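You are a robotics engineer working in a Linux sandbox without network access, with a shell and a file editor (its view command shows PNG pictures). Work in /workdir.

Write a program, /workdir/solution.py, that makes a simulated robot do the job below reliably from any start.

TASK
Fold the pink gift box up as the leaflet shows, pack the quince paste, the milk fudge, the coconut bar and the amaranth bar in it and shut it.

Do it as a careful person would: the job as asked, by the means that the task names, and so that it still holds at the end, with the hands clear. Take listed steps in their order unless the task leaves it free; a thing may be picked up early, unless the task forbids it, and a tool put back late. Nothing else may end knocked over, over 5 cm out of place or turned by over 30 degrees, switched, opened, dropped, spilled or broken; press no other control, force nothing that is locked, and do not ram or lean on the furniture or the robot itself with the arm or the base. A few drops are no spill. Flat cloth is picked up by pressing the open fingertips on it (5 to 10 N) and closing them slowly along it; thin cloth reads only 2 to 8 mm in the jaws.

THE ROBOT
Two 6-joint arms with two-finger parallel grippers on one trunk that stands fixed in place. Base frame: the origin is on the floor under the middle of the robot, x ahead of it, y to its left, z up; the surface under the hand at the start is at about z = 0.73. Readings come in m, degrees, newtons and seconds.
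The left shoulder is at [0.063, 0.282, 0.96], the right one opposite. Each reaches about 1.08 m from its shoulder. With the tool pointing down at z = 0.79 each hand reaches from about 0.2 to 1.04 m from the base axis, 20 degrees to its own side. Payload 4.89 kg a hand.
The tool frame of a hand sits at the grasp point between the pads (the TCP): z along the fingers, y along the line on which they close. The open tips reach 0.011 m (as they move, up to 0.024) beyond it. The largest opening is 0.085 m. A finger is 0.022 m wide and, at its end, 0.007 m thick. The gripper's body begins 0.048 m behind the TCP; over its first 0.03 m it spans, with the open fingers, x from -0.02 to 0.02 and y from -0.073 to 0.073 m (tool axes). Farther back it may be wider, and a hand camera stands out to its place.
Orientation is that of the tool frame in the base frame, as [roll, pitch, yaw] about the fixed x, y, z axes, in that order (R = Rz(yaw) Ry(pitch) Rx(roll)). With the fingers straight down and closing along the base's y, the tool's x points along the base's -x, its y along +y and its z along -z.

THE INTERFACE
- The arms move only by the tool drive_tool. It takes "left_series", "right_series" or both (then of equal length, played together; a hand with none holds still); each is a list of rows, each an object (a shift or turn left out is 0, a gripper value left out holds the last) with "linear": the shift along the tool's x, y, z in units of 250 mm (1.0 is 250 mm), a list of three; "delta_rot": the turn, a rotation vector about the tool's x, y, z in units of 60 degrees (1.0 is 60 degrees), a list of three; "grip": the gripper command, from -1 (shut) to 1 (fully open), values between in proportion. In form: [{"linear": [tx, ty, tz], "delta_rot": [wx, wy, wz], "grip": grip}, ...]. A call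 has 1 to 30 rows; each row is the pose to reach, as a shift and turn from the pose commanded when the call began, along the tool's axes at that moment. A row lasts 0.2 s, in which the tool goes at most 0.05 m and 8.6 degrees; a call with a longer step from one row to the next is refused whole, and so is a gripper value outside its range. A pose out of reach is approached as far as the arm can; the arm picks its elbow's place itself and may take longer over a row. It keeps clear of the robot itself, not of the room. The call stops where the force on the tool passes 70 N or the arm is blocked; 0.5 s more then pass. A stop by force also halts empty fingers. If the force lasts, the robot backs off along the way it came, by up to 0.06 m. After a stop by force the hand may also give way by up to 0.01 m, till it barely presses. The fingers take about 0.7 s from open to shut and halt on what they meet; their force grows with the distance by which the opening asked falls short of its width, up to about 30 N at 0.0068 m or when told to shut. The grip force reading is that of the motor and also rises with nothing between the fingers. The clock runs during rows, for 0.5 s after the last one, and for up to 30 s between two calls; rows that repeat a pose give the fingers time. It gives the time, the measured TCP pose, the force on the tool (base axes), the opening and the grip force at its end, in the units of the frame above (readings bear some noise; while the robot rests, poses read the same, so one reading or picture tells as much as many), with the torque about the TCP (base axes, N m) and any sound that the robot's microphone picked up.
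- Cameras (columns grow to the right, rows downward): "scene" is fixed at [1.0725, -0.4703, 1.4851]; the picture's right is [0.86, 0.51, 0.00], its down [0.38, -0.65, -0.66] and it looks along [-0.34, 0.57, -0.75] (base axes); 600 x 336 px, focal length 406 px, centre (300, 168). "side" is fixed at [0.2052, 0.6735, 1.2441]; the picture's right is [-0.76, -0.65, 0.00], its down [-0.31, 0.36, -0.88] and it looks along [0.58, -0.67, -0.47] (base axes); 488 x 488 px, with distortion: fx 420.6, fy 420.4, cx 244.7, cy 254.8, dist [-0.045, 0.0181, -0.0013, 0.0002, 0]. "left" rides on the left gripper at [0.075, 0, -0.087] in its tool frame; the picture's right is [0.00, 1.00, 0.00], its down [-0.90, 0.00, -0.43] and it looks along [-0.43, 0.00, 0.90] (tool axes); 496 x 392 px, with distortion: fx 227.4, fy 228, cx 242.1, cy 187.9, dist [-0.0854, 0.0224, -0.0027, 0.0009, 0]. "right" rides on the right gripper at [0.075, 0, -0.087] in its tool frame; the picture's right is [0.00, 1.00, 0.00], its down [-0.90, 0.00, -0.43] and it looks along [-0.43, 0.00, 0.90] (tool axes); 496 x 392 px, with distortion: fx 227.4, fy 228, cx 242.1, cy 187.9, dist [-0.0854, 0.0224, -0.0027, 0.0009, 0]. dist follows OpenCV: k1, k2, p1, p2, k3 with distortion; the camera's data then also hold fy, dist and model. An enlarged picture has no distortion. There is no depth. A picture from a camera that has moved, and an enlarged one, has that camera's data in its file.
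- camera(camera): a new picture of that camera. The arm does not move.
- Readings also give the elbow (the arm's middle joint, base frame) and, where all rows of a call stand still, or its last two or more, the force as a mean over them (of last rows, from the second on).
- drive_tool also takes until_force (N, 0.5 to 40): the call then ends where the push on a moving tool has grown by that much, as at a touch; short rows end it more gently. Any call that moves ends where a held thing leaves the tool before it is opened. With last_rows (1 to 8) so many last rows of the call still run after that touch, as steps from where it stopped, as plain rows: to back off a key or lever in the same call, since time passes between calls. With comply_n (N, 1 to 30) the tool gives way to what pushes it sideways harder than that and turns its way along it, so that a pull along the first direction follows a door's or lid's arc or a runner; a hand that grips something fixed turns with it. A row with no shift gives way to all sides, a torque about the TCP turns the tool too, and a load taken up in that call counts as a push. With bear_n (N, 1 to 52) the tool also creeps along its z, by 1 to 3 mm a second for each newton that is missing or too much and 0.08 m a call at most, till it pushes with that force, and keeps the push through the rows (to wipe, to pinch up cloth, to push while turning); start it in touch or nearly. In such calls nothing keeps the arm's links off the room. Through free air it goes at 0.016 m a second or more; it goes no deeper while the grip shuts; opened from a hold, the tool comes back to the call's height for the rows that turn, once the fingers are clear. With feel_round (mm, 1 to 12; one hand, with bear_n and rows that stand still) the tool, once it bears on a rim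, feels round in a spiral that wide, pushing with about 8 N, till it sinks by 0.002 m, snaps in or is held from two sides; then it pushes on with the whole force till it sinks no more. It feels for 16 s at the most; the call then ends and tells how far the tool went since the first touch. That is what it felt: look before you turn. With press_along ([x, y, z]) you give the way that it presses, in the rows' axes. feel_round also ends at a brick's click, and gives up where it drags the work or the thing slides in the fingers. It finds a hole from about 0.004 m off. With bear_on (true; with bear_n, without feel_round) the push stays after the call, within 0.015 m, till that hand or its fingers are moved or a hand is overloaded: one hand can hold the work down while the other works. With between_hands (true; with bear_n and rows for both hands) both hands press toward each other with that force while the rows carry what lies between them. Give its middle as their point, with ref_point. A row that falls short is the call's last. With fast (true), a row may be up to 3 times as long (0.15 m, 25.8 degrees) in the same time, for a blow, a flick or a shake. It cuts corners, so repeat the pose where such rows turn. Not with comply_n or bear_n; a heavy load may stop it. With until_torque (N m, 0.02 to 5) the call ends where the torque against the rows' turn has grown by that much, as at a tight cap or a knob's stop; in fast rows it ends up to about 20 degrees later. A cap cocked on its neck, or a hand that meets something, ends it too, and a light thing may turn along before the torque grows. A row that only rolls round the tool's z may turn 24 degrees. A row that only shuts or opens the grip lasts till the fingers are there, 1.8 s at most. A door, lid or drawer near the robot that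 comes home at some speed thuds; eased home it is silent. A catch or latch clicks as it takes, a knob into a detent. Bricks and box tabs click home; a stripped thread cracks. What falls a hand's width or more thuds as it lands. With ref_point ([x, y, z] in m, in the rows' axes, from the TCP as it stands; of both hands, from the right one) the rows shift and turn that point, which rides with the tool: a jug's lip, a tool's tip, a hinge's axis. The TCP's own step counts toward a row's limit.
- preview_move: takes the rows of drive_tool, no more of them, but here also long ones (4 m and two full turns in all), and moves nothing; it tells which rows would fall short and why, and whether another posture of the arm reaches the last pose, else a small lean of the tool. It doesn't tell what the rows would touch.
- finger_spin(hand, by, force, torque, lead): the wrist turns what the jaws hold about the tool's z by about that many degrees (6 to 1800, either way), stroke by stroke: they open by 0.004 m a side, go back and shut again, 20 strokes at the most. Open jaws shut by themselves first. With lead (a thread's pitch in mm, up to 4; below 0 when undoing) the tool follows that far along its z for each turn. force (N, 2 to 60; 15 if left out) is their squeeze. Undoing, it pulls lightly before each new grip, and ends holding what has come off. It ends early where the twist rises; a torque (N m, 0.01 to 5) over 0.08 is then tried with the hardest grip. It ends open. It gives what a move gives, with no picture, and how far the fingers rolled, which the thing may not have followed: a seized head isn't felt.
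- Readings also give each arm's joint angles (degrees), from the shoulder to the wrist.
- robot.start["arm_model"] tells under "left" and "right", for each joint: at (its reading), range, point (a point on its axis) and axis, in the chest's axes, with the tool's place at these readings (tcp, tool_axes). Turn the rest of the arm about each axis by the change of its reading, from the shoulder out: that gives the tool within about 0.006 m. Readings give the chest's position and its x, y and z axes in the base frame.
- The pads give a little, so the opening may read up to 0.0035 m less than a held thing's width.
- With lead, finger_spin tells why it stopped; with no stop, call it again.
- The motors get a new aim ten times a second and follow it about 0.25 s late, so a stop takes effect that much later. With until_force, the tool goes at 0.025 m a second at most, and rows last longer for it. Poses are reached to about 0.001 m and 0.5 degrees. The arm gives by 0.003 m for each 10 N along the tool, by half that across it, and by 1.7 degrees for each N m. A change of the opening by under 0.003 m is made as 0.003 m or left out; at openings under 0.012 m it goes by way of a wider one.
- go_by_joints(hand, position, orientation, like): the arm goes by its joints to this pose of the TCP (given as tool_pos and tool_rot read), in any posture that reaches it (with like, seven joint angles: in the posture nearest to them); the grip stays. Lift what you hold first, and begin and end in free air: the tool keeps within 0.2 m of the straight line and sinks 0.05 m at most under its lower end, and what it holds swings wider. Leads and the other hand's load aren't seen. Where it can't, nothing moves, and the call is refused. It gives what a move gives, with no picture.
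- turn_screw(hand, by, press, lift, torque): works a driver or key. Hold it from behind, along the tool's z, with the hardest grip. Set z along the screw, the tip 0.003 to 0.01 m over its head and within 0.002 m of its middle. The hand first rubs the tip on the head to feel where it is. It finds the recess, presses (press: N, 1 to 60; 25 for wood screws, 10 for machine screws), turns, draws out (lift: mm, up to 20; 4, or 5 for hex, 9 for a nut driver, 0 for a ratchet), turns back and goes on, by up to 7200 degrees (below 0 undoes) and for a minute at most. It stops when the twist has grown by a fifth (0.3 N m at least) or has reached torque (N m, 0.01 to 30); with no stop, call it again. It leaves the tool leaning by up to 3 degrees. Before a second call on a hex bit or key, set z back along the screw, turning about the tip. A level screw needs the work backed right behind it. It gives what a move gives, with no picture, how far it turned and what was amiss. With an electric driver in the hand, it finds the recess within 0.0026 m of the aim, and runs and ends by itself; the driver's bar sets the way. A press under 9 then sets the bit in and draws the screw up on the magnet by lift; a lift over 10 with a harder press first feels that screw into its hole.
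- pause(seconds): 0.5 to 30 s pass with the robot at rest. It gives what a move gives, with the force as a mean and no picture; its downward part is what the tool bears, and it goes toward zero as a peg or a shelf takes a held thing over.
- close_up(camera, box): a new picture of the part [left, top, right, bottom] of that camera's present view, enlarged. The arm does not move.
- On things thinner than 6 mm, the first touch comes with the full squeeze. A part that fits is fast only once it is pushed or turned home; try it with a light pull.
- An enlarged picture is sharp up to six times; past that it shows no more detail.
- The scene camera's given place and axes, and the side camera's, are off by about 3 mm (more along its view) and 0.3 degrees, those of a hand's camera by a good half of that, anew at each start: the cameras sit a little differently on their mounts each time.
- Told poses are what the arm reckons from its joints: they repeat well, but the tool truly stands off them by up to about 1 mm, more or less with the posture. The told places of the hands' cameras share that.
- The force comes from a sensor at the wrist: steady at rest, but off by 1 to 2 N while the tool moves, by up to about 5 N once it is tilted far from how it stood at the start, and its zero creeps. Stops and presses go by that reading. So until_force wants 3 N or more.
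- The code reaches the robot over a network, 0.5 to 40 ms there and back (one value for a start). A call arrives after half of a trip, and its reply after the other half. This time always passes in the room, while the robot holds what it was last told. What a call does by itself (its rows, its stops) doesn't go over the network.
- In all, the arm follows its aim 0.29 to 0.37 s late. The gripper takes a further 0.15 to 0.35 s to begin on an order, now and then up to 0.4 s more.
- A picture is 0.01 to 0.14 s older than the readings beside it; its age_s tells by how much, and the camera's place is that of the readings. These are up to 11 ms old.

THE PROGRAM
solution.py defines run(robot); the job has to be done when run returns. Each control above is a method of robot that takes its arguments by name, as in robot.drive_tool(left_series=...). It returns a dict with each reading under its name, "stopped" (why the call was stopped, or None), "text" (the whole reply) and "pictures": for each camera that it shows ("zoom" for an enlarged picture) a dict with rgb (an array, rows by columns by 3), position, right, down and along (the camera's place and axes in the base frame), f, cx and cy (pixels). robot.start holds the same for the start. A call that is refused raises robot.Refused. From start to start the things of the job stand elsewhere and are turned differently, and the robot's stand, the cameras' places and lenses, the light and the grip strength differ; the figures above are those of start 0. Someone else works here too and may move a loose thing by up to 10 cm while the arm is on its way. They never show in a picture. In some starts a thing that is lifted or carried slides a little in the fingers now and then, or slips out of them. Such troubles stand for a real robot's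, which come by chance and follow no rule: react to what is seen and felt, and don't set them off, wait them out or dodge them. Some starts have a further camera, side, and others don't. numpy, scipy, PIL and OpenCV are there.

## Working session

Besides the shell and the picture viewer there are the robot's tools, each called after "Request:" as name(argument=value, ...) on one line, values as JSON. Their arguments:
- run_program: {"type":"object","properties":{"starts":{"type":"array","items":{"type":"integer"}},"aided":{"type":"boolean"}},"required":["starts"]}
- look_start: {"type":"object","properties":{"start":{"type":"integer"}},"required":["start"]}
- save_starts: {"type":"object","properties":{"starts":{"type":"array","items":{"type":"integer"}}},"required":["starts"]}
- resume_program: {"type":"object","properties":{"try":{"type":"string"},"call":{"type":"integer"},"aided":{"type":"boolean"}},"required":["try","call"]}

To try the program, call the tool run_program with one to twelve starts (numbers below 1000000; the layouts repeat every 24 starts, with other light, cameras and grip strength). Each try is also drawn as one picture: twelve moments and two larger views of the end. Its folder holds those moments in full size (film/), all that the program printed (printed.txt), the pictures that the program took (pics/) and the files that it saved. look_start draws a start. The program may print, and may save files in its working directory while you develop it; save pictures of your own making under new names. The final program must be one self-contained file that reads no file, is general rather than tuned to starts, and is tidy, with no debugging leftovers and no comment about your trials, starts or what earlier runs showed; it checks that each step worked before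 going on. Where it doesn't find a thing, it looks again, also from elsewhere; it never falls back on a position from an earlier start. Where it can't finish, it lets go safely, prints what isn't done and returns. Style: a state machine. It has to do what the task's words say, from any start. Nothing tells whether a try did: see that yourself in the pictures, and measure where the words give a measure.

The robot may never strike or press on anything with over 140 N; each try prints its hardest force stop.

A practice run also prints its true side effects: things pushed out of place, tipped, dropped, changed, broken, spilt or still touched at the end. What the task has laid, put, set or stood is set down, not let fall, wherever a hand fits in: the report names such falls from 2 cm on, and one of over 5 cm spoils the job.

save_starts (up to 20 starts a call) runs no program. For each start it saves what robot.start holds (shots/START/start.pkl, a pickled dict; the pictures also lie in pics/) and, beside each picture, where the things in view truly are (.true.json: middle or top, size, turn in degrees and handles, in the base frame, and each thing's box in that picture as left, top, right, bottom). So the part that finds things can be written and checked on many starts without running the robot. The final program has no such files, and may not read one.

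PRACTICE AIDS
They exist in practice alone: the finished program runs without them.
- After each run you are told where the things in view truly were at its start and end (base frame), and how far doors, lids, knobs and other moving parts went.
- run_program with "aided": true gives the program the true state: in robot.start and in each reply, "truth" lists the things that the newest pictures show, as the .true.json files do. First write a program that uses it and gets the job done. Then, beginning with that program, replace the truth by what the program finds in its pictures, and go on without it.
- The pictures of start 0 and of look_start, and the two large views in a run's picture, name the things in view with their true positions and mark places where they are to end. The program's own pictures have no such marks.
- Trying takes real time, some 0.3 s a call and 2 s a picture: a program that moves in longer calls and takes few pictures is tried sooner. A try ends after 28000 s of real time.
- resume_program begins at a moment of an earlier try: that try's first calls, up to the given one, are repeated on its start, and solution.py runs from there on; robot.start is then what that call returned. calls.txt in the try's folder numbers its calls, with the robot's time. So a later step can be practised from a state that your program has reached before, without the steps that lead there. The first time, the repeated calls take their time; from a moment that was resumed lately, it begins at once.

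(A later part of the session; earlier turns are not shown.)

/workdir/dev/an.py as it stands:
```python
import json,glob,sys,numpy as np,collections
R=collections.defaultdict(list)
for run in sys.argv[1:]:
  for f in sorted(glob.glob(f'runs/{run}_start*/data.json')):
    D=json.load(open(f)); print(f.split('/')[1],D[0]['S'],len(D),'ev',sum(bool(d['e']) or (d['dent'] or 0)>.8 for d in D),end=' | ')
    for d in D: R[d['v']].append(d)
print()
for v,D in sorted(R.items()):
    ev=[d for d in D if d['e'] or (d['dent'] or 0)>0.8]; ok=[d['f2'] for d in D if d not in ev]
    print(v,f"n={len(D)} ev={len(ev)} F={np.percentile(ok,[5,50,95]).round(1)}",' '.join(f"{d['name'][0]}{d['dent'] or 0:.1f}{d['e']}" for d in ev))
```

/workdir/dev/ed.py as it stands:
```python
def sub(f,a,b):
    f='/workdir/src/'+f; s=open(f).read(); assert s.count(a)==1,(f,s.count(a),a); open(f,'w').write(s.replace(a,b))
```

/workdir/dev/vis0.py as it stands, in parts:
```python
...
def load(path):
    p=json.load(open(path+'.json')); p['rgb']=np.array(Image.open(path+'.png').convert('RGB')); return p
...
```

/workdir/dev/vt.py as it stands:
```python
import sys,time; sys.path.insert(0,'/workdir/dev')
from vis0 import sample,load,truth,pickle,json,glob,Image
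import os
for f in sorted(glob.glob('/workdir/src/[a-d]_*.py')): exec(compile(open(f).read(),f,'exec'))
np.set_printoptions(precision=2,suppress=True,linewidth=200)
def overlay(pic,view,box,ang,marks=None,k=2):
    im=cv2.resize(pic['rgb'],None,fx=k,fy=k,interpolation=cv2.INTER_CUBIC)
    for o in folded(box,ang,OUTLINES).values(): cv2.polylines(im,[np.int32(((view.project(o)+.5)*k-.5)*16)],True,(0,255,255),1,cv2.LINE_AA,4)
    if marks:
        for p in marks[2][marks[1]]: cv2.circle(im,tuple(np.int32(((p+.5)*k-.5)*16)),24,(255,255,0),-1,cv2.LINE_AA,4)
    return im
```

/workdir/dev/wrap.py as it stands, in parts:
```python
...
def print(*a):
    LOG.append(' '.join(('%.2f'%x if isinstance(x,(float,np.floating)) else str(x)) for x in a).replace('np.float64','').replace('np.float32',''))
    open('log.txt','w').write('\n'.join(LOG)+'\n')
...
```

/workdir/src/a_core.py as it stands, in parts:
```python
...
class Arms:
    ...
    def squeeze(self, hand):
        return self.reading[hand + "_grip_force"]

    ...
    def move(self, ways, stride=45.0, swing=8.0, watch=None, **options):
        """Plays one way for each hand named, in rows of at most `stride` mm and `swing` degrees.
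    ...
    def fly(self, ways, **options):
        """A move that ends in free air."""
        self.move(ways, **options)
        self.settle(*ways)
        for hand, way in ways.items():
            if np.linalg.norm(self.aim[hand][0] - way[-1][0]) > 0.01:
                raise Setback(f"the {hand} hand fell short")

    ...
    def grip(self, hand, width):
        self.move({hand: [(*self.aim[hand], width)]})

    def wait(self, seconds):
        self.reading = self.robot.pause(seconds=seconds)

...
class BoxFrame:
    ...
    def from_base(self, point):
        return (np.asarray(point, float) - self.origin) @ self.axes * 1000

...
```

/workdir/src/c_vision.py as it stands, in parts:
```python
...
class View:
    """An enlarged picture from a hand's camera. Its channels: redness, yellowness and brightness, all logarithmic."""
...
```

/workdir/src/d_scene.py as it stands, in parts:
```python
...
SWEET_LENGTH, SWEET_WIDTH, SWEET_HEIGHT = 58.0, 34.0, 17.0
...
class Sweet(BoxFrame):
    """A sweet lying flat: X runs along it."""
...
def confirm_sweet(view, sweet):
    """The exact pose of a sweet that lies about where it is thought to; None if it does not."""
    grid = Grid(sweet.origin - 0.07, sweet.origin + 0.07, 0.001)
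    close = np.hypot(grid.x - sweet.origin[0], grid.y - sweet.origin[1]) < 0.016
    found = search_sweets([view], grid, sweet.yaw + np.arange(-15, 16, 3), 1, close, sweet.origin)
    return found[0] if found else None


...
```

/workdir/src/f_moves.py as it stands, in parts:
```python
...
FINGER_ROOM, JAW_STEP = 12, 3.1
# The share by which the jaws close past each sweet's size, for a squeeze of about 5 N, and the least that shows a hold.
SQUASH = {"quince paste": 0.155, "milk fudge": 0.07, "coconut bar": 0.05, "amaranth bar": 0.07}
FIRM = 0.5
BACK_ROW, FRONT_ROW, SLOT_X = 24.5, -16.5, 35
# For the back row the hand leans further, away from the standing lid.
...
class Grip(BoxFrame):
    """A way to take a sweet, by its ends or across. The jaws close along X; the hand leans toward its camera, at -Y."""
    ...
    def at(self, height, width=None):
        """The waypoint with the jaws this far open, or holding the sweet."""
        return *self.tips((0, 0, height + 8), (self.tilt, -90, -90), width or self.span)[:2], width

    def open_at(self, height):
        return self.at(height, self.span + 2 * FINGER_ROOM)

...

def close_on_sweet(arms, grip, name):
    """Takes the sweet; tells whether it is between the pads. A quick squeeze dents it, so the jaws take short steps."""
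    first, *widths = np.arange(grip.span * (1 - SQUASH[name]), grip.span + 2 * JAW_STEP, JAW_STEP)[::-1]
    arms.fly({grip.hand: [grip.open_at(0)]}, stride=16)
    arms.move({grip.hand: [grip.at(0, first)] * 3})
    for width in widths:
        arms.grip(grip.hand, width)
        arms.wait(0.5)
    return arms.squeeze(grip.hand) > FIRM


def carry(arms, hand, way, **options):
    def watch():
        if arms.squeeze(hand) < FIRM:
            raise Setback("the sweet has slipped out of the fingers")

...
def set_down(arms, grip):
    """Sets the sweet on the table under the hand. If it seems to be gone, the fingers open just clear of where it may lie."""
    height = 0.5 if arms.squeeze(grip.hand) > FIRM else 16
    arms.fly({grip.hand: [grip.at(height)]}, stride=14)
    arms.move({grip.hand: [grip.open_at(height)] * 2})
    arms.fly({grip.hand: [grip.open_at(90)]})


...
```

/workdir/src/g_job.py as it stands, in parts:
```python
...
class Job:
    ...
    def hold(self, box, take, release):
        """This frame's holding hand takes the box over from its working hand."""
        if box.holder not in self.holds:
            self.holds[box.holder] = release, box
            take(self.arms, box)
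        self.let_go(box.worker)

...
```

```bash
cd /workdir; python3 dev/an.py 066; grep -h size runs/066_start*/log.txt; python3 - <<'E'
import json,glob
for f in sorted(glob.glob('runs/066_start*/data.json')):
    D=json.load(open(f)); print(f)
    for n in ('mil','ama','qui'):
        print(' ',n,' '.join(f"{d['v'].lstrip('qx')}:{d['f2']:.1f}{d['e']}"+(f"(d{d['dent']:.1f})" if (d['dent'] or 0)>.3 else '') for d in D if d['name']==n))
E
```

```text
066_start1 32.3 48 ev 0 | 066_start13 33.4 72 ev 3 | 066_start15 32.5 29 ev 4 | 066_start20 28.5 72 ev 1 | 066_start4 33.9 48 ev 2 | 066_start9 19.6 72 ev 8 | 
qx2 n=48 ev=4 F=[0.8 1.4 2.7] q1.1 q0.4* q0.9* q0.5*
qx2.8 n=48 ev=3 F=[0.9 1.6 2.8] q0.2* q0.0* q1.4*
qx3.6 n=48 ev=6 F=[1.3 2.3 3.4] q0.0* q1.3 q0.7* q1.3* q0.0* q0.7*
x3.6 n=66 ev=3 F=[4.9 6.3 9.1] m1.0 m2.4 m2.4*
x4.4 n=65 ev=0 F=[ 6.6  8.7 11.9] 
x5.2 n=66 ev=2 F=[ 8.3 11.1 15.8] m2.4 m4.9*
amaranth bar size 34.00 probe 34.17
quince paste size 34.00 probe 33.94
milk fudge size 32.96 probe 32.53
amaranth bar size 34.00 probe 33.84
quince paste size 32.57 probe 33.64
milk fudge size 24.35 probe 24.67
quince paste size 32.13 probe 32.41
milk fudge size 29.50 probe 29.83
amaranth bar size 34.00 probe 33.86
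quince paste size 33.16 probe 33.13
amaranth bar size 34.00 probe 34.18
quince paste size 33.06 probe 33.98
milk fudge size 34.00 probe 33.96
amaranth bar size 34.00 probe 34.18
quince paste size 28.06 probe 28.01
runs/066_start1/data.json
  mil 
  ama 3.6:7.0 4.4:12.3 5.2:16.3 5.2:16.3 3.6:8.4 4.4:13.1 4.4:11.9 3.6:7.3 5.2:16.5 5.2:14.9 3.6:7.3 4.4:11.7 5.2:15.9 4.4:10.3 3.6:9.1 5.2:15.4 4.4:10.1 3.6:9.3 4.4:11.2 3.6:10.5 5.2:15.5 4.4:10.2 3.6:8.8 5.2:15.5
  qui 2.8:1.6 3.6:2.5 2:0.9 2:2.0 2.8:1.6 3.6:1.9 2.8:1.4 2:1.8 3.6:2.6 2:2.0 2.8:2.8 3.6:2.3 2.8:2.0 3.6:3.4 2:1.5 2.8:2.0 3.6:2.1 2:1.2 2.8:1.0 3.6:2.4 2:1.0 3.6:2.3 2.8:2.5 2:2.8
runs/066_start13/data.json
  mil 3.6:5.0 4.4:6.7 5.2:8.7 5.2:9.0 3.6:3.6(d1.0) 4.4:7.4 4.4:8.5 3.6:5.7 5.2:8.7 5.2:8.4 3.6:5.7 4.4:6.9 5.2:7.9 4.4:8.1 3.6:5.9 5.2:9.3 4.4:6.5 3.6:5.1 4.4:7.1 3.6:5.3 5.2:9.0 4.4:6.6 3.6:5.0 5.2:9.2
  ama 4.4:8.4 5.2:11.1 3.6:6.7 3.6:8.1 4.4:7.7 5.2:10.7 4.4:9.8 3.6:6.0 5.2:11.7 3.6:6.7 4.4:7.3 5.2:10.6 4.4:9.2 5.2:11.6 3.6:6.2 4.4:7.8 5.2:10.7 3.6:6.9 4.4:7.4 5.2:10.4 3.6:6.1 5.2:10.4 4.4:8.6 3.6:6.5
  qui 3.6:0.6(d0.4) 2:0.3(d1.1) 2.8:1.0 2.8:1.3 3.6:1.9 2:1.0 2:1.2 2.8:0.9 3.6:1.3* 2.8:1.1 3.6:1.1 2:1.0 2:0.6 2.8:3.0 3.6:2.1 2:1.8 3.6:1.3 2.8:0.9 2.8:2.0 3.6:2.2 2:2.1 2:0.9 3.6:1.7 2.8:1.4
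runs/066_start15/data.json
  mil 3.6:7.9 4.4:7.8 5.2:4.1(d2.4) 5.2:0.0*(d4.9) 3.6:1.4(d2.4)
  ama 
  qui 2.8:2.4 3.6:1.9(d1.3) 2:1.4(d0.6) 2:1.4 3.6:2.2 2.8:2.1 3.6:2.4 2:1.3 2.8:2.1 2:2.0 3.6:3.3 2.8:1.6 2.8:2.7 3.6:4.0 2:1.9 2.8:1.6 2:1.9 3.6:2.4 2.8:2.0 2:1.1 3.6:2.1 2:0.9 3.6:2.2 2.8:2.9
runs/066_start20/data.json
  mil 3.6:5.7 4.4:8.7 5.2:6.9(d0.7) 5.2:9.9 3.6:4.2(d0.7) 4.4:7.1 4.4:7.5 3.6:4.9 5.2:9.7 5.2:9.3 3.6:7.0 4.4:6.6 5.2:7.5(d0.7) 4.4:6.9 3.6:5.3 5.2:9.2 4.4:8.4 3.6:6.3 4.4:7.0 3.6:4.9 5.2:9.4 4.4:7.8 3.6:2.4*(d2.4) 5.2:13.4
  ama 4.4:12.4 5.2:13.3 3.6:6.4 3.6:7.2 4.4:10.3 5.2:13.5 4.4:10.2 3.6:9.6 5.2:12.8 3.6:7.0 4.4:9.7 5.2:13.3 4.4:10.2 5.2:12.5 3.6:6.5 4.4:10.4 5.2:13.4 3.6:6.4 4.4:9.9 5.2:12.7 3.6:6.2 5.2:14.1 4.4:9.8 3.6:7.5
  qui 3.6:2.0 2:1.4 2.8:1.5 2.8:1.2 3.6:2.4(d0.3) 2:1.0(d0.4) 2:1.4 2.8:1.8 3.6:1.8 2.8:0.7 3.6:2.4 2:2.1 2:0.7 2.8:1.2 3.6:2.4 2:1.2(d0.5) 3.6:1.7 2.8:1.6 2.8:2.7 3.6:2.3 2:1.9 2:0.8 3.6:1.8 2.8:1.6
runs/066_start4/data.json
  mil 
  ama 3.6:6.2 4.4:10.3 5.2:11.5 5.2:12.1 3.6:6.9 4.4:10.2 4.4:9.1 3.6:5.4 5.2:12.6 5.2:12.0 3.6:7.3 4.4:10.3 5.2:11.8 4.4:9.8 3.6:6.3 5.2:12.1 4.4:10.0 3.6:5.9 4.4:10.4 3.6:6.1 5.2:11.7 4.4:9.1 3.6:6.0 5.2:11.4
  qui 2.8:1.4(d0.4) 3.6:3.3 2:2.1 2:2.3 2.8:2.6 3.6:2.8 2.8:2.4 2:3.6 3.6:2.2 2:1.1 2.8:1.1(d0.5) 3.6:2.8 2.8:2.0 3.6:2.5 2:1.5 2.8:2.0* 3.6:2.4 2:0.9 2.8:0.0* 3.6:2.8 2:0.9 3.6:3.0 2.8:1.8 2:4.0
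runs/066_start9/data.json
  mil 3.6:5.5 4.4:7.8 5.2:8.8 5.2:8.3 3.6:4.2 4.4:8.2 4.4:6.5 3.6:6.0 5.2:8.6 5.2:10.2 3.6:4.4 4.4:8.4 5.2:9.3 4.4:7.6 3.6:5.7 5.2:8.7 4.4:6.8 3.6:5.5 4.4:7.9 3.6:6.0 5.2:9.0 4.4:7.3 3.6:6.0 5.2:8.5
  ama 4.4:8.9 5.2:11.1 3.6:6.3 3.6:6.5 4.4:8.9 5.2:11.1 4.4:9.0 3.6:7.8 5.2:10.6 3.6:6.4 4.4:9.4 5.2:11.4 4.4:8.7 5.2:10.5 3.6:6.6 4.4:9.6 5.2:11.2 3.6:6.3 4.4:9.0 5.2:11.6 3.6:6.2 5.2:10.5 4.4:8.5 3.6:7.2
  qui 3.6:2.6 2:1.0 2.8:1.1*(d1.4) 2.8:1.5 3.6:1.4 2:1.2*(d0.4) 2:1.2*(d0.9) 2.8:1.2 3.6:1.0*(d0.7) 2.8:1.3 3.6:1.8*(d1.3) 2:1.5 2:0.6*(d0.5) 2.8:2.4 3.6:2.6 2:1.3 3.6:2.4* 2.8:2.1 2.8:2.3 3.6:3.4 2:0.9 2:1.8 3.6:1.6*(d0.7) 2.8:1.3
```

```bash
cd /workdir; cat src/[a-g]_*.py > tmp/full.py; cat > dev/t67.py <<'E'
import sys,glob,pickle; sys.path.insert(0,'/workdir/tmp')
from full import *
import collections
R=collections.defaultdict(list); ims=[]
for f in sorted(glob.glob('/workdir/runs/064_*/meta.pkl')):
    for m in pickle.load(open(f,'rb')):
        g=Grip(*m['grip']); v=View(g.hand,m['pic'],m['mount']); t=m['truth'] and m['truth'][0]
        dz=t and round(t['centre'][2]*1000-738.5)
        p,A=m['pose']; p0,A0,_=g.at(0)
        v.position,v.axes=p0+A0@A.T@(v.position-p),A0@A.T@v.axes
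        s=confirm_sweet(v,Sweet(g.origin,g.yaw+90*(g.span<40)))
        held=bool(t) and dz>20
        R[(m['name'][:3],int(g.span),held)].append((round(float(s.score),2),)+tuple(g.from_base(s.origin)[:2].round().astype(int).tolist()) if s else 0)
        if m['name'][0]=='q' and len(R[(m['name'][:3],int(g.span),held)])<4: ims.append(cv2.resize(np.uint8(m['pic']['rgb']),(345,330)))
for k,v in sorted(R.items()): print(k,len(v),'found',sum(map(bool,v)),v[:7])
cv2.imwrite('/workdir/tmp/a.png',np.vstack([np.hstack(ims[i:i+4]) for i in range(0,len(ims)-3,4)])[...,::-1])
E
python3 dev/t67.py; python3 - <<'E'
import json,glob,numpy as np
for run in ('065','066'):
  D=[d for f in sorted(glob.glob(f'/workdir/runs/{run}_start*/data.json')) for d in json.load(open(f)) if d['name']=='qui']
  for v in sorted({d['v'] for d in D}):
    E=[d for d in D if d['v']==v]; dep=float(v.lstrip('qx'))
    print(v,'w-ask',np.percentile([d['w2']-d['size']+dep for d in E],[0,5,50,95]).round(2),'F',np.percentile([d['f2'] for d in E],[0,5,50,95]).round(1),'diff sd',np.std([d['f2']-d['f'] for d in E]).round(2))
E
```

```text
('ama', 34, False) 3 found 0 [0, 0, 0]
('ama', 34, True) 12 found 12 [(0.47, 2, 1), (0.47, 2, 2), (0.47, 2, 3), (0.48, 2, 1), (0.26, 2, 4), (0.28, 2, 4), (0.28, 2, 4)]
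('ama', 58, False) 9 found 0 [0, 0, 0, 0, 0, 0, 0]
('ama', 58, True) 36 found 36 [(0.37, 0, 3), (0.36, 0, 1), (0.35, 1, 3), (0.36, 1, 4), (0.33, 0, 5), (0.33, 0, 8), (0.31, 0, 8)]
('coc', 34, False) 5 found 0 [0, 0, 0, 0, 0]
('coc', 34, True) 5 found 5 [(0.7, 0, 4), (0.96, -1, 0), (0.8, 0, 5), (0.85, -2, 0), (0.46, -1, 2)]
('coc', 58, False) 5 found 1 [0, 0, 0, (0.42, -1, -13), 0]
('coc', 58, True) 5 found 5 [(0.44, 1, 4), (0.62, -1, 0), (0.37, 3, 3), (0.78, -2, 0), (0.62, 1, 4)]
('mil', 34, False) 11 found 0 [0, 0, 0, 0, 0, 0, 0]
('mil', 34, True) 14 found 14 [(0.6, -1, 0), (0.59, 0, 2), (0.59, 0, 2), (0.6, -1, 3), (0.46, -1, 0), (0.49, -1, 0), (0.48, -1, 0)]
('mil', 58, False) 15 found 0 [0, 0, 0, 0, 0, 0, 0]
('mil', 58, True) 27 found 18 [0, 0, 0, 0, 0, 0, 0]
('qui', 34, False) 11 found 0 [0, 0, 0, 0, 0, 0, 0]
('qui', 34, True) 9 found 9 [(0.49, 0, 4), (0.48, 1, 3), (0.51, 2, 3), (0.52, 2, 4), (0.52, 2, 4), (0.5, 3, -2), (0.5, 1, 3)]
('qui', 58, False) 6 found 0 [0, 0, 0, 0, 0, 0]
('qui', 58, True) 30 found 25 [(0.3, 1, 0), (0.31, 1, 1), (0.3, 1, 0), (0.31, 1, 0), (0.29, 1, 0), (0.3, 1, 0), (0.3, 1, 0)]
q3.5 w-ask [-1.4  -1.2   0.2   0.85] F [0.9 1.1 1.6 2.4] diff sd 2.45
q5 w-ask [-1.11 -0.9   0.6   1.07] F [0.5 1.1 2.2 3.1] diff sd 0.91
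q7 w-ask [-0.45 -0.21  0.97  1.56] F [1.  1.6 3.2 4.3] diff sd 1.01
q9 w-ask [0.2  0.49 1.34 2.  ] F [0.  1.4 4.6 5.6] diff sd 1.23
qx2 w-ask [-2.28 -1.47  0.02  0.63] F [0.3 0.6 1.3 2.6] diff sd 0.45
qx2.8 w-ask [-1.37 -0.97  0.3   0.7 ] F [0.  0.9 1.6 2.8] diff sd 0.45
qx3.6 w-ask [-0.83 -0.43  0.47  0.94] F [0.6 1.2 2.3 3.4] diff sd 0.88
```

View /workdir/tmp/a.png

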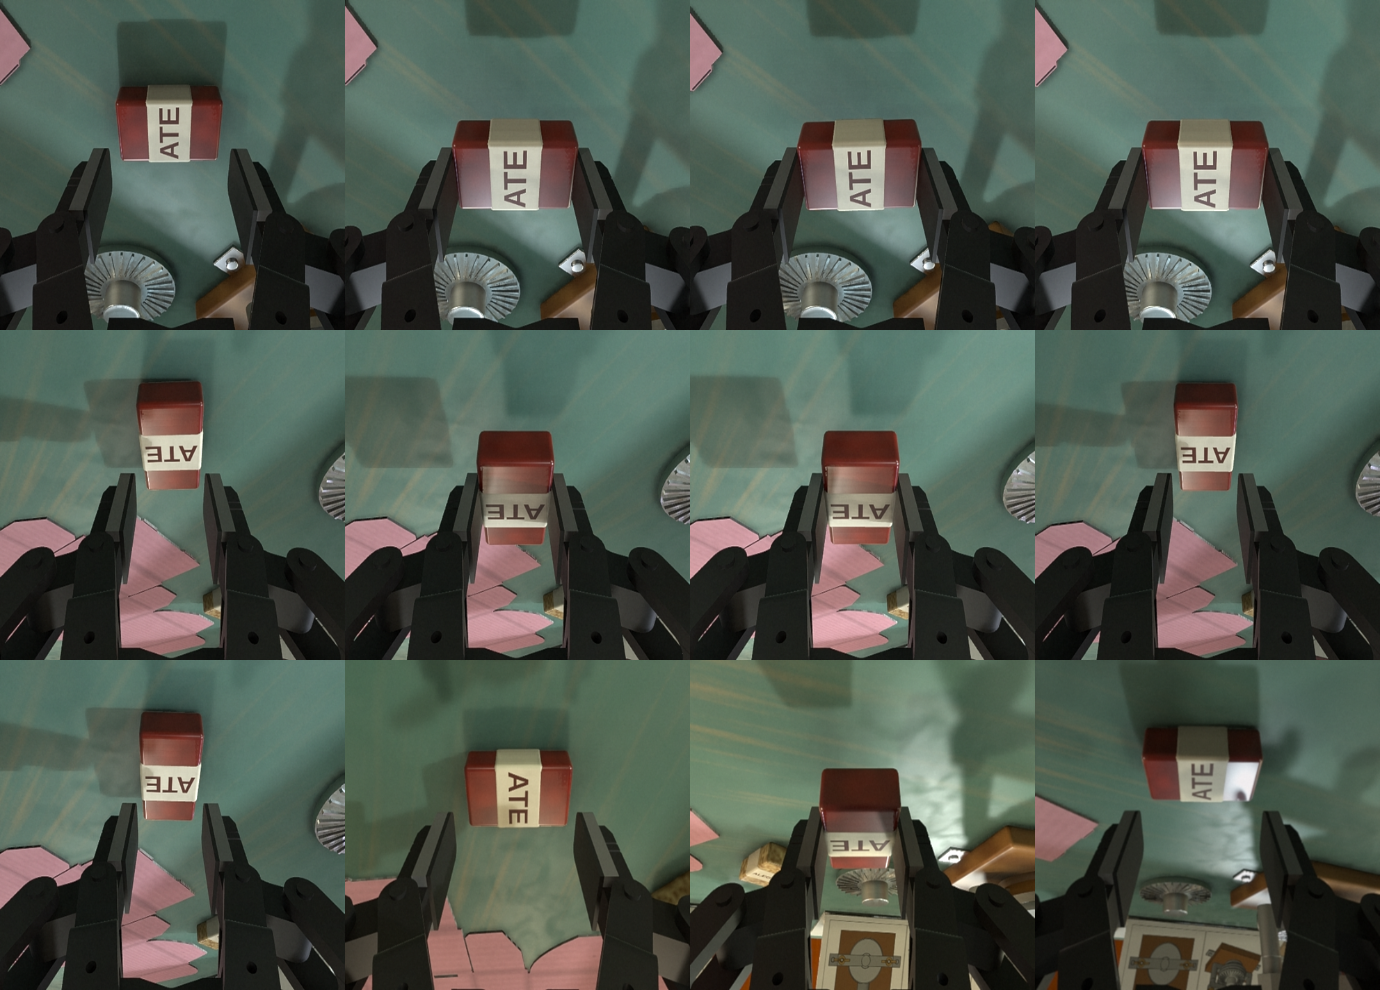

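```bash
cd /workdir; grep -h "^qui" runs/064_start*/log.txt; grep -h "pick.* qui" runs/048_start*/log.txt runs/052_start*/log.txt | awk '{printf "%s %s %s | ", $5,$7,$8}'; echo; grep -h -B1 -A1 "slipped" runs/048_start*/log.txt runs/052_start*/log.txt | cut -c1-200; cat src/e_folds.py
```

```text
qui 58 6 1.2>0.9 1.6*>0.2 1.2>0.2 (s)1.2>1.2 1.5>1.1 1.5>1.3 0.8>0.9 (s)0.9>0.4
qui 34 20 1.0>0.6 0.9>0.9 0.1*>0.1z-30 (s)0.4>0.1z-30
qui 58 6 1.1>0.6 1.7>1.0/0.2* 1.1>0.9 (s)1.7>0.6 0.6>0.9 0.7>0.8 0.5>1.3 (s)0.6>0.2
qui 34 30 0.8>1.1 0.1>1.1 0.8>1.7 (s)0.9>0.9z-2
qui 34 20 1.0>0.1z-30 0.9>0.1z-30 0.6>0.8 (s)0.7>0.7
qui 58 30 0.5>0.7 0.2>0.1z-22t91 2.1>1.2z8t90 (s)1.3>0.5z6t90/1.0* 1.0>0.0*z-22t90 1.2>0.2z8t90 0.9*>1.0z8t92 (s)0.7>0.7z8t90
quince paste moved
quince paste moved
qui 58 6 0.9>0.8 1.3>0.6 1.2*>0.6 (s)1.0>0.2 1.3>1.4 1.3*>0.7 1.7>1.4 (s)0.6>0.6
qui 34 30 0.7>0.6 0.1*>0.1z-30 0.7>0.1z-30 (s)0.3>0.0z-30
58 w=50.8 F=3.2 | 58 w=50.4 F=4.1 | 34 w=29.7 F=3.6 | 58 w=50.0 F=3.3 | 34 w=29.3 F=3.8 | 58 w=50.4 F=3.7 | 58 w=50.5 F=3.7 | 58 w=50.4 F=3.6 | 58 w=50.3 F=4.1 | 58 w=50.8 F=3.6 | 58 w=50.8 F=3.7 | 34 w=29.7 F=0.8 | 58 w=50.4 F=3.8 | 58 w=50.3 F=3.9 | 58 w=50.0 F=3.3 | 58 w=49.2 F=3.7 | 34 w=29.4 F=1.2 | 58 w=50.1 F=4.0 | 58 w=50.1 F=3.3 | 58 w=50.9 F=3.0 | 58 w=49.9 F=3.6 | 58 w=50.4 F=3.5 | 58 w=50.4 F=2.9 | 
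#321 PACK 522s 684,-26,-90.6 e(1,1,1)
PACK: the sweet has slipped out of the fingers
#337 RECOVER 533s 684,-26,-90.6 e(1,1,1)


# The motions that fold the card. Each takes the box's frame as its working hand sees it. A crease keeps only
# about three fifths of its bend, so free panels are bent far over and held there while the card sets.
SETTING_TIME = 5
TIPPING_LEAN, UNDER_LEAN, BASE_LEAN = (46, -110, -110), (52, 5, -90), (25, 180, -90)
PINCH_LEAN, PINCH_X = (28, 180, 180), -32
FLAP_LEAN, FLAP_X = (14, 180, 180), -22
UPRIGHT, WALL_Y = (0, 0, -90), -6
BACKING_LEAN = (44, 127, 112)
WAY_BEHIND = (((-200, 50, 150), (30, 165, 170)), ((-135, 92, 70), (44, 135, 120)), ((-15, 80, 40), BACKING_LEAN))
# Back wall's angle, lid's angle, place along the lid, X, the hand's lean and its gap from the card.
LID_LIFT = ((10, 7, 121, 61, (52, 5, -90), 10), (18, 14, 121, 61, (52, 8, -90), 10), (27, 21, 121, 60, (52, 15, -90), 9),
            (36, 28, 120, 59, (52, 25, -90), 7), (45, 35, 118, 58, (52, 38, -90), 4), (55, 42, 115, 58, (52, 50, -90), 0),
            (60, 35, 70, 58, (52, 55, -90), 0), (68, 26, 25, 58, (52, 55, -90), 0), (78, 22, 3, 58, (52, 55, -90), 0))
# A panel's angle and the hand's lean at it.
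BACK_EAR_LEANS = ((-20, 52, 45, -105), (0, 52, 30, -118), (20, 52, 15, -118), (40, 51, -3, -118), (60, 45, -20, -112),
                  (80, 38, -25, -105), (120, 38, -30, -105), (160, 34, -40, -95))
WING_LEANS = ((-30, 50, 40, -90), (0, 50, 30, -90), (60, 50, -10, -90), (110, 50, -40, -90), (150, 50, -60, -90))


def lean_at(angle, leans):
    angles, *columns = zip(*leans)
    return [np.interp(angle, angles, column) for column in columns]


def press_base(arms, box, x=-40, y=2, lean=BASE_LEAN):
    """The holding hand presses the base on the table, and goes on pressing."""
    arms.fly({box.holder: [box.corner((x, y, 22), lean), box.corner((x, y, 6), lean)]})
    arms.bear(box.holder, 25, stay=True)


def release_base(arms, box):
    arms.lift_off(box.holder)
    arms.fly({box.holder: [box.tips((-90, 0, 110), BASE_LEAN)]})


def behind_lid(box, wall, lid, along, x, lean, gap=0):
    """The waypoint that touches the lid (along > 0) or the back wall from outside, `along` mm from their hinge."""
    angle = wall + lid if along > 0 else wall
    push = np.array([0, -sin(angle), cos(angle)])
    point = np.array([x, HALF_DEPTH + WALL * cos(wall) + along * cos(angle), CARD / 2 + WALL * sin(wall) + along * sin(angle)])
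    return box.corner(point - push * (CARD / 2 + gap), lean, push + (-0.05, 0, 0))


def under_lid(box, point):
    return box.corner(point, UNDER_LEAN, (-0.3, 0, 1))


def approach_blank(arms, box):
    arms.fly({box.holder: [box.corner((-20, -65, z), TIPPING_LEAN) for z in (90, 10)],
              box.worker: [under_lid(box, (130, 228, 120)), under_lid(box, (100, 228, 22))]})


def lift_lid(arms, box):
    """Tips the blank over the table's edge so that a finger gets under the lid, and lifts it with the back wall."""
    arms.move({box.holder: [box.corner((-20, -64, -11), TIPPING_LEAN)]}, stride=5)
    arms.fly({box.worker: [under_lid(box, (62, 226, 19))]}, stride=20)
    arms.move({box.holder: [box.corner((-20, -65, 10), TIPPING_LEAN)]}, stride=8)
    press_base(arms, box, -20, -8, TIPPING_LEAN)
    arms.move({box.worker: [behind_lid(box, *station) for station in LID_LIFT]}, stride=30)


def go_behind_lid(arms, box, wall, lid, along):
    arms.fly({box.worker: [box.tips((180, 130, 90), (50, 40, -90)), behind_lid(box, wall, lid, along, 55, (52, 52, -90), 10)]})


def set_back_wall(arms, box):
    def at(angle, gap=0):
        lean = lean_at(angle, ((100, 52, 55, -90), (105, 52, 55, -85), (145, 42, 55, -45)))
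        return behind_lid(box, angle, 0, -8, np.interp(angle, (90, 150), (56, 50)), lean, gap)

    arms.move({box.worker: [at(angle) for angle in (90, 105, 120, 135, 147, 158)]}, stride=30)
    arms.wait(SETTING_TIME)
    arms.fly({box.worker: [at(135), at(115), at(95), at(80, 12), box.tips((140, 115, 95), (45, 40, -90))]}, stride=30)


def set_front_wall(arms, box):
    def at(angle):
        push = np.array([0, sin(angle), cos(angle)])
        point = np.array([35, -HALF_DEPTH - 42 * cos(angle), CARD / 2 + 42 * sin(angle)]) - push * CARD / 2
        return box.corner(point, (np.interp(angle, (90, 150), (35, 12)), -70, -70), push if angle > 40 else (0, 1, 0.3))

    lean = (35, -70, -70)
    arms.fly({box.worker: [box.corner((100, -150, 100), lean), box.corner((35, -125, -25), lean, (0, 1, 0.3))]})
    arms.move({box.worker: [at(angle) for angle in (-35, -20, 0, 15, 30, 45, 60, 75, 90, 105, 120, 135, 146, 156)]}, stride=20)
    arms.wait(SETTING_TIME)
    arms.fly({box.worker: [at(135), at(115), at(95), at(75), box.tips((70, -90, 100), lean)]}, stride=25)


def pinching(box, x, y, z, lean):
    """The waypoint that shuts the jaws on upright card."""
    return *box.tips((x, y, z), lean, 2)[:2], 0


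def pinch(arms, hand, waypoint, what):
    arms.move({hand: [waypoint] * 3})
    if arms.width(hand) < CARD / 2:
        raise Setback(f"the fingers missed the {what}")


def pinch_front_wall(arms, box):
    arms.fly({box.holder: [box.tips((PINCH_X + dx, y, z), PINCH_LEAN, 30)
                           for dx, y, z in ((-70, -60, 130), (-19, -56, 66), (0, -56, 30))]})
    pinch(arms, box.holder, pinching(box, PINCH_X, -HALF_DEPTH, 30, PINCH_LEAN), "front wall")


def release_front_wall(arms, box):
    arms.grip(box.holder, 24)
    arms.fly({box.holder: [box.tips((PINCH_X - 19, -55, 66), PINCH_LEAN, 24), box.tips((-150, -60, 125), PINCH_LEAN, 24)]})


def slide_box(arms, box):
    """Slides the box, held by its front wall, to this pose."""
    arms.move({box.holder: [pinching(box, PINCH_X, -HALF_DEPTH, 30, PINCH_LEAN)]}, stride=15, swing=4)


def on_ear(box, end, angle, lean, height=7):
    push = np.array([-sin(angle), -end * cos(angle), 0])
    z = height - tip_corners(attitude(*lean), 0)[:, 2].min()
    point = np.array([HALF_WIDTH + 32 * cos(angle), end * (HALF_DEPTH - 32 * sin(angle)), z])
    return box.touching(point - push * CARD / 2, lean, push)


def set_front_ear(arms, box):
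    def at(angle, height=7):
        return on_ear(box, -1, angle, (18, angle - 90, -90), height)

    arms.fly({box.worker: [at(-45, 75), at(-45)]})
    arms.move({box.worker: [at(angle) for angle in np.linspace(-45, 160, 12)]}, stride=30)
    arms.wait(SETTING_TIME)
    arms.fly({box.worker: [at(135), at(110), at(90), at(72), at(72, 80)]}, stride=30)


def set_back_ear(arms, box):
    def at(angle):
        return on_ear(box, 1, angle, lean_at(angle, BACK_EAR_LEANS))

    arms.fly({box.worker: [box.tips((190, 20, 100), (45, 20, -90)), box.tips((170, 95, 30), (52, 45, -105)), at(-40)]})
    arms.move({box.worker: [at(angle) for angle in np.linspace(-40, 160, 14)]}, stride=30)
    arms.wait(SETTING_TIME)
    arms.fly({box.worker: [*map(at, (140, 120, 100, 85, 70)), box.tips((150, 0, 80), (40, -20, -100))]}, stride=30)


def nudge_upright(arms, box, forward):
    """Pushes the lid `forward` degrees, which stands it and the sagged back wall up again."""
    def at(wall, lid, gap=0):
        return behind_lid(box, wall, lid, 25, 55, (52, 50, -90), gap)

    go_behind_lid(arms, box, 75, -20, 25)
    arms.move({box.worker: [at(80, -16), at(92, -12), at(92, forward)]}, stride=8)
    arms.wait(3)
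    arms.fly({box.worker: [at(80, -16, 6)]}, stride=8)
    arms.fly({box.worker: [box.tips((180, 130, 90), (50, 40, -90))]})


def inner_finger(box, point, lean, width):
    """The waypoint that puts at a point the tip of the finger nearer to the box's middle."""
    across = attitude(*lean)[:, 1]
    return box.tips(np.asarray(point) + across * np.sign(across[0]) * (width / 2 + 3.2), lean, width)


def wrap_side_wall(arms, box):
    """Lifts the side from below, lays it over the ears and turns the inner wall down beside them."""
    y = WALL_Y

    def lifting(angle):
        radius = np.interp(angle, (0, 60), (104, 92))
        point = (85.85 + radius * cos(angle) + 4 * sin(angle), np.interp(angle, (52, 90), (-41, y)),
                 CARD / 2 + radius * sin(angle) - 4 * cos(angle))
        return inner_finger(box, point, (35, np.interp(angle, (25, 80), (-25, -10)), -90), np.interp(angle, (25, 70), (0, 54)))

    def laying(angle, along=40):
        point = (85.3 - along * sin(angle) + 3 * cos(angle), y, 52.8 + along * cos(angle) + 2 * sin(angle))
        return inner_finger(box, point, lean_at(angle, ((0, 35, -10, -90), (62, 20, 0, -90), (115, 3, 0, -90))), 54)

    arms.fly({box.worker: [inner_finger(box, point, (35, -25, -90), 0) for point in ((212, -41, 70), (207, -41, -13))]})
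    arms.move({box.worker: [lifting(angle) for angle in (-5, 0, 12, 25, 34, 43, 52, 61, 70, 80, 90)]}, stride=20)
    arms.move({box.worker: [laying(angle) for angle in (10, 25, 40, 55, 70, 85)]}, stride=15)
    astride = [box.tips((87.5 - width / 2, y, z), UPRIGHT, width)
               for width, z in ((46, 26), (40, 22), (34, 16), (28, 10), (22, 8), (22, 8))]
    arms.move({box.worker: [laying(100, 43), laying(112, 46), inner_finger(box, (38, y, 28), UPRIGHT, 54), *astride]}, stride=6)


def straddle_side_wall(arms, box):
    arms.fly({box.worker: [box.tips((80, WALL_Y, z), UPRIGHT, 36) for z in (110, 70)]})
    arms.move({box.worker: [box.tips((80, WALL_Y, 20), UPRIGHT, 36), box.tips((78, WALL_Y, 8), UPRIGHT, 22)]}, stride=12)


def squeeze_side_wall(arms, box):
    """Squeezes the inner wall against the outer one; returns the thickness of both."""
    arms.move({box.worker: [(*box.tips((82.5, WALL_Y, 8), UPRIGHT, 10)[:2], 0)] * 5})
    thickness = arms.width(box.worker)
    arms.move({box.worker: [box.tips((HALF_WIDTH, WALL_Y, 8), UPRIGHT, max(14, thickness + 6))] * 2})
    arms.fly({box.worker: [box.tips((HALF_WIDTH, WALL_Y, 62), UPRIGHT, max(14, thickness + 6))]}, stride=25)
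    return thickness


def press_side_wall(arms, box, y):
    """Presses on the wall's top to drive its tabs into their slots."""
    arms.fly({box.worker: [box.tips((83, y, z), UPRIGHT) for z in (62, 58)]})
    arms.bear(box.worker, 15)
    arms.lift_off(box.worker)


def pinch_flap(arms, box):
    arms.fly({box.holder: [box.tips((FLAP_X + dx, y, z), FLAP_LEAN, 40)
                           for dx, y, z in ((-140, 10, 240), (-13, 55, 228), (0, 55, 172))]})
    pinch(arms, box.holder, pinching(box, FLAP_X, 54.5, 172, FLAP_LEAN), "flap")


def release_flap(arms, box):
    arms.grip(box.holder, 30)
    arms.fly({box.holder: [box.tips((FLAP_X - 13, 55, 228), FLAP_LEAN, 30), box.tips((-180, 10, 230), (25, 180, -130), 30)]})


def set_wing(arms, box):
    def at(angle):
        lean, push = lean_at(angle, WING_LEANS), np.array([-sin(angle), -cos(angle), 0])
        return box.touching(np.array([77.8 + 30 * cos(angle), 54 - 30 * sin(angle), 116]) - push * CARD / 2, lean, push)

    arms.fly({box.worker: [box.tips((190, 20, 150), (45, 20, -90)), box.tips((170, 95, 125), (50, 40, -90)), at(-30)]})
    arms.move({box.worker: [at(angle) for angle in np.linspace(-30, 146, 12)]}, stride=30)
    arms.wait(SETTING_TIME)
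    arms.fly({box.worker: [*map(at, (125, 100, 80, 65)), box.tips((170, 0, 130), (45, -10, -90))]}, stride=30)


def back_box(arms, box):
    """The holding hand stands behind the back wall, so that the box cannot slide away."""
    arms.fly({box.holder: [box.tips(*station) for station in WAY_BEHIND]})
    arms.fly({box.holder: [box.corner((0, 53.6, 36), BACKING_LEAN, (0, -1, 0))]}, stride=15)


def leave_back(arms, box):
    arms.fly({box.holder: [box.tips(*station) for station in WAY_BEHIND[::-1]]})


def set_flap(arms, box):
    """The hand that pinches the flap bends it forward about its crease, easing the lid back, and lets go."""
    position, axes, _ = pinching(box, FLAP_X, 54.5, 172, FLAP_LEAN)
    hinge, crease = box.to_base([(0, 54.5, RIM), (0, 54.5, RIM + LID)])

    def at(angle, width=None, off=0.0):
        bend, ease = (turn(heading(box.yaw), part) for part in (angle, np.interp(angle, (66, 102), (0, -8))))
        return hinge + ease @ (crease - hinge + bend @ (position + UP * off - crease)), ease @ bend @ axes, width

    arms.move({box.holder: [at(angle) for angle in np.linspace(0, 102, 9)]})
    arms.wait(SETTING_TIME)
    arms.move({box.holder: [at(angle) for angle in (90, 78, 66)]})
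    arms.grip(box.holder, 30)
    arms.fly({box.holder: [at(66, 30, 0.05)]})


def tuck_flap(arms, box, lid, flap):
    """One finger draws the lid down by the flap; with the other on the lid, it steers the flap in behind the front wall."""
    def at(lid, flap, gap=0.0):
        down_flap, down_lid = np.array([0, -sin(lid + flap), cos(lid + flap)]), np.array([0, sin(lid), -cos(lid)])
        out = np.array([0, cos(lid + flap), sin(lid + flap)])
        on_flap = 29 * down_flap + out * CARD / 2
        from_lid = on_flap - np.array([0, cos(lid), sin(lid)]) * CARD / 2
        chord = down_lid * (from_lid @ down_lid + math.sqrt(38 ** 2 - np.cross(from_lid, down_lid)[0] ** 2)) - from_lid
        tilt = max(math.degrees(math.atan2(chord[2], chord[1])), 15 - lid / 4, 4)
        across = np.array([0, cos(tilt), sin(tilt)])
        crease = np.array([0, HALF_DEPTH, RIM]) - LID * down_lid
        return box.tips(crease + on_flap + out * (gap + max(0, 6.5 * across @ out)) + 19 * across, (tilt, -90, 0), 38)

    arms.fly({box.worker: [at(lid, flap, 45), at(lid, flap, 8)]})
    drawing = ((3, 68), (15, 74), (30, 84), (45, 96))
    arms.move({box.worker: [at(max(lid, angle), bend) for angle, bend in drawing]}, stride=12)
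    steering = ((55, 111), (61, 119), (65, 117), (69, 110))
    arms.move({box.worker: [at(max(lid, angle), bend) for angle, bend in steering]}, stride=5)


def press_lid(arms, box):
    """The back finger takes the lid over and presses it home."""
    def at(lid, tilt):
        out, across = np.array([0, cos(lid), sin(lid)]), np.array([0, cos(tilt), sin(tilt)])
        point = np.array([0, HALF_DEPTH - 73 * sin(lid), RIM + 73 * cos(lid)])
        return box.tips(point + out * (CARD / 2 + max(0, -6.5 * across @ out)) - 19 * across, (tilt, -90, 0), 38)

    arms.move({box.worker: [at(*station) for station in ((71, 20), (75, 8), (81, -4), (87, -10), (91.5, -12))]}, stride=8)
    arms.wait(SETTING_TIME)
    arms.fly({box.worker: [arms.raised(box.worker, 120)]})
```

```bash
cd /workdir; cat dev/ed.py; python3 - <<'E'
import sys; sys.path.insert(0,'dev')
from ed import sub
f='src/f_moves.py'
sub(f,'''# The share by which the jaws close past each sweet's size, for a squeeze of about 5 N, and the least that shows a hold.
SQUASH = {"quince paste": 0.155, "milk fudge": 0.07, "coconut bar": 0.05, "amaranth bar": 0.07}
FIRM = 0.5
''','''# How far (mm) the jaws close past each sweet's length or width: a steady hold that leaves no dent.
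SQUASH = {name: dict(zip((SWEET_LENGTH, SWEET_WIDTH), depths)) for name, depths in (
    ("quince paste", (4.8, 3.6)), ("milk fudge", (5.3, 4.4)), ("coconut bar", (2.9, 2.6)), ("amaranth bar", (5.5, 4.5)))}
LEAST_SQUEEZE = 0.4
''')
sub(f,'''def close_on_sweet(arms, grip, name):
    """Takes the sweet; tells whether it is between the pads. A quick squeeze dents it, so the jaws take short steps."""
    first, *widths = np.arange(grip.span * (1 - SQUASH[name]), grip.span + 2 * JAW_STEP, JAW_STEP)[::-1]
    arms.fly({grip.hand: [grip.open_at(0)]}, stride=16)
    arms.move({grip.hand: [grip.at(0, first)] * 3})
    for width in widths:
        arms.grip(grip.hand, width)
        arms.wait(0.5)
    return arms.squeeze(grip.hand) > FIRM


def carry(arms, hand, way, **options):
    def watch():
        if arms.squeeze(hand) < FIRM:
''','''def holding(arms, hand):
    """Whether something is between the pads. The motor's reading is noisy, so a low one is taken again."""
    if arms.squeeze(hand) < LEAST_SQUEEZE:
        arms.wait(0.5)
    return arms.squeeze(hand) >= LEAST_SQUEEZE


def close_on_sweet(arms, grip, name):
    """Takes the sweet, keeping still until the jaws have settled; tells whether it is held."""
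    arms.fly({grip.hand: [grip.open_at(0)]}, stride=16)
    arms.move({grip.hand: [grip.at(0, grip.span + 5)] * 2})
    for further in (0, JAW_STEP):
        arms.move({grip.hand: [grip.at(0, grip.span - SQUASH[name][grip.span] - further)] + [grip.at(0)] * 9})
        arms.wait(0.5)
        if holding(arms, grip.hand):
            return True
    return False


def carry(arms, hand, way, **options):
    def watch():
        if not holding(arms, hand):
''')
sub(f,"height = 0.5 if arms.squeeze(grip.hand) > FIRM else 16","height = 0.5 if holding(arms, grip.hand) else 16")
E
grep -n FIRM src/*.py; cat dev/ev.py; grep -n "rfe\|lfe" runs/048_start3/log.txt runs/052_start16/log.txt runs/052_start18/log.txt | cut -c1-160
```

```text
def sub(f,a,b):
    f='/workdir/src/'+f; s=open(f).read(); assert s.count(a)==1,(f,s.count(a),a); open(f,'w').write(s.replace(a,b))
src/f_moves.py:13:FIRM = 0.5
src/f_moves.py:136:    return arms.squeeze(grip.hand) > FIRM
src/f_moves.py:141:        if arms.squeeze(hand) < FIRM:
src/f_moves.py:150:    height = 0.5 if arms.squeeze(grip.hand) > FIRM else 16
exec(open('/workdir/dev/vt.py').read())
def short(n): return ''.join(w[0] for w in n.split())
def tname(n): return n[14:].replace('lid wing','wing').replace('tuck flap','flap')
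def records(run,by=None):
    R=json.load(open(f'{run}/looks.json')); Z=sorted(glob.glob(f'{run}/pics/*_zoom.json'),key=lambda f:int(os.path.basename(f).split('_')[0])); Z=[(f,json.load(open(f))['position']) for f in Z]
    k=len(Z)-1; out=[]
    for r in R[::-1]:
        while k>=0 and np.abs(np.array(Z[k][1])-r['position']).max()>1e-6: k-=1
        if k<0: break
        r['file']=Z[k][0][:-5]; k-=1; out.insert(0,r)
    ang={}; box=None
    for r in out:
        r['seen']=set()
        for t in r['truth']:
            if t['name']=='pink gift box': box=BoxFrame((*t['centre'][:2],.73),t['yaw'])
            elif t['name'].startswith('pink') and 'now' in t: ang[tname(t['name'])]=t['now']; r['seen'].add(tname(t['name']))
        r['tbox']=box; r['tang']=dict(ang)
    out=[r for r in out if by is None or by in r['by'][0] or by in r['by'][1]]
    for r in out:
        r['pic']=load(r['file']); r['view']=View(r['hand'],r['pic'],np.array(r['mount'])); r['b']=r['box'] and BoxFrame(*r['box'])
    return out
def sheet(ims,cols=3,scale=1):
    h=max(i.shape[0] for i in ims); w=max(i.shape[1] for i in ims); W=np.zeros((h*((len(ims)+cols-1)//cols),w*cols,3),np.uint8)
    for k,i in enumerate(ims): W[k//cols*h:k//cols*h+i.shape[0],k%cols*w:k%cols*w+i.shape[1]]=i
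    Image.fromarray(cv2.resize(W,None,fx=scale,fy=scale,interpolation=cv2.INTER_AREA)).save('/workdir/tmp/a.png')
runs/048_start3/log.txt:14:#132 EARS 229s 543,-19,-90.3 e(1,1,0) bw=76/77 lfe=99/94 lbe=87/86
runs/048_start3/log.txt:16:#148 EARS 271s 543,-19,-90.3 e(1,-0,0) rfe=-9/92 rbe=87/90
runs/048_start3/log.txt:17:#164 EARS 288s 543,-19,-90.3 e(1,-1,0) rfe=90/94
runs/052_start16/log.txt:21:#154 EARS 266s 644,62,-90.4 e(1,0,-1) bw=76/75 rfe=-3/92 rbe=90/88
runs/052_start16/log.txt:24:#186 EARS 315s 644,62,-90.4 e(1,0,-1) rfe=-6/94
runs/052_start18/log.txt:15:#130 EARS 232s 595,-21,-89.2 e(0,0,0) bw=76/75 lfe=96/92 lbe=87/88
runs/052_start18/log.txt:17:#146 EARS 275s 595,-21,-89.2 e(1,-1,0) rfe=-6/92 rbe=90/89
runs/052_start18/log.txt:19:#170 EARS 308s 595,-21,-89.2 e(1,-1,0) rfe=93/95Traceback (most recent call last):
  File "<stdin>", line 4, in <module>
  File "/workdir/dev/ed.py", line 2, in sub
    f='/workdir/src/'+f; s=open(f).read(); assert s.count(a)==1,(f,s.count(a),a); open(f,'w').write(s.replace(a,b))
                           ~~~~^^^
FileNotFoundError: [Errno 2] No such file or directory: '/workdir/src/src/f_moves.py'
```

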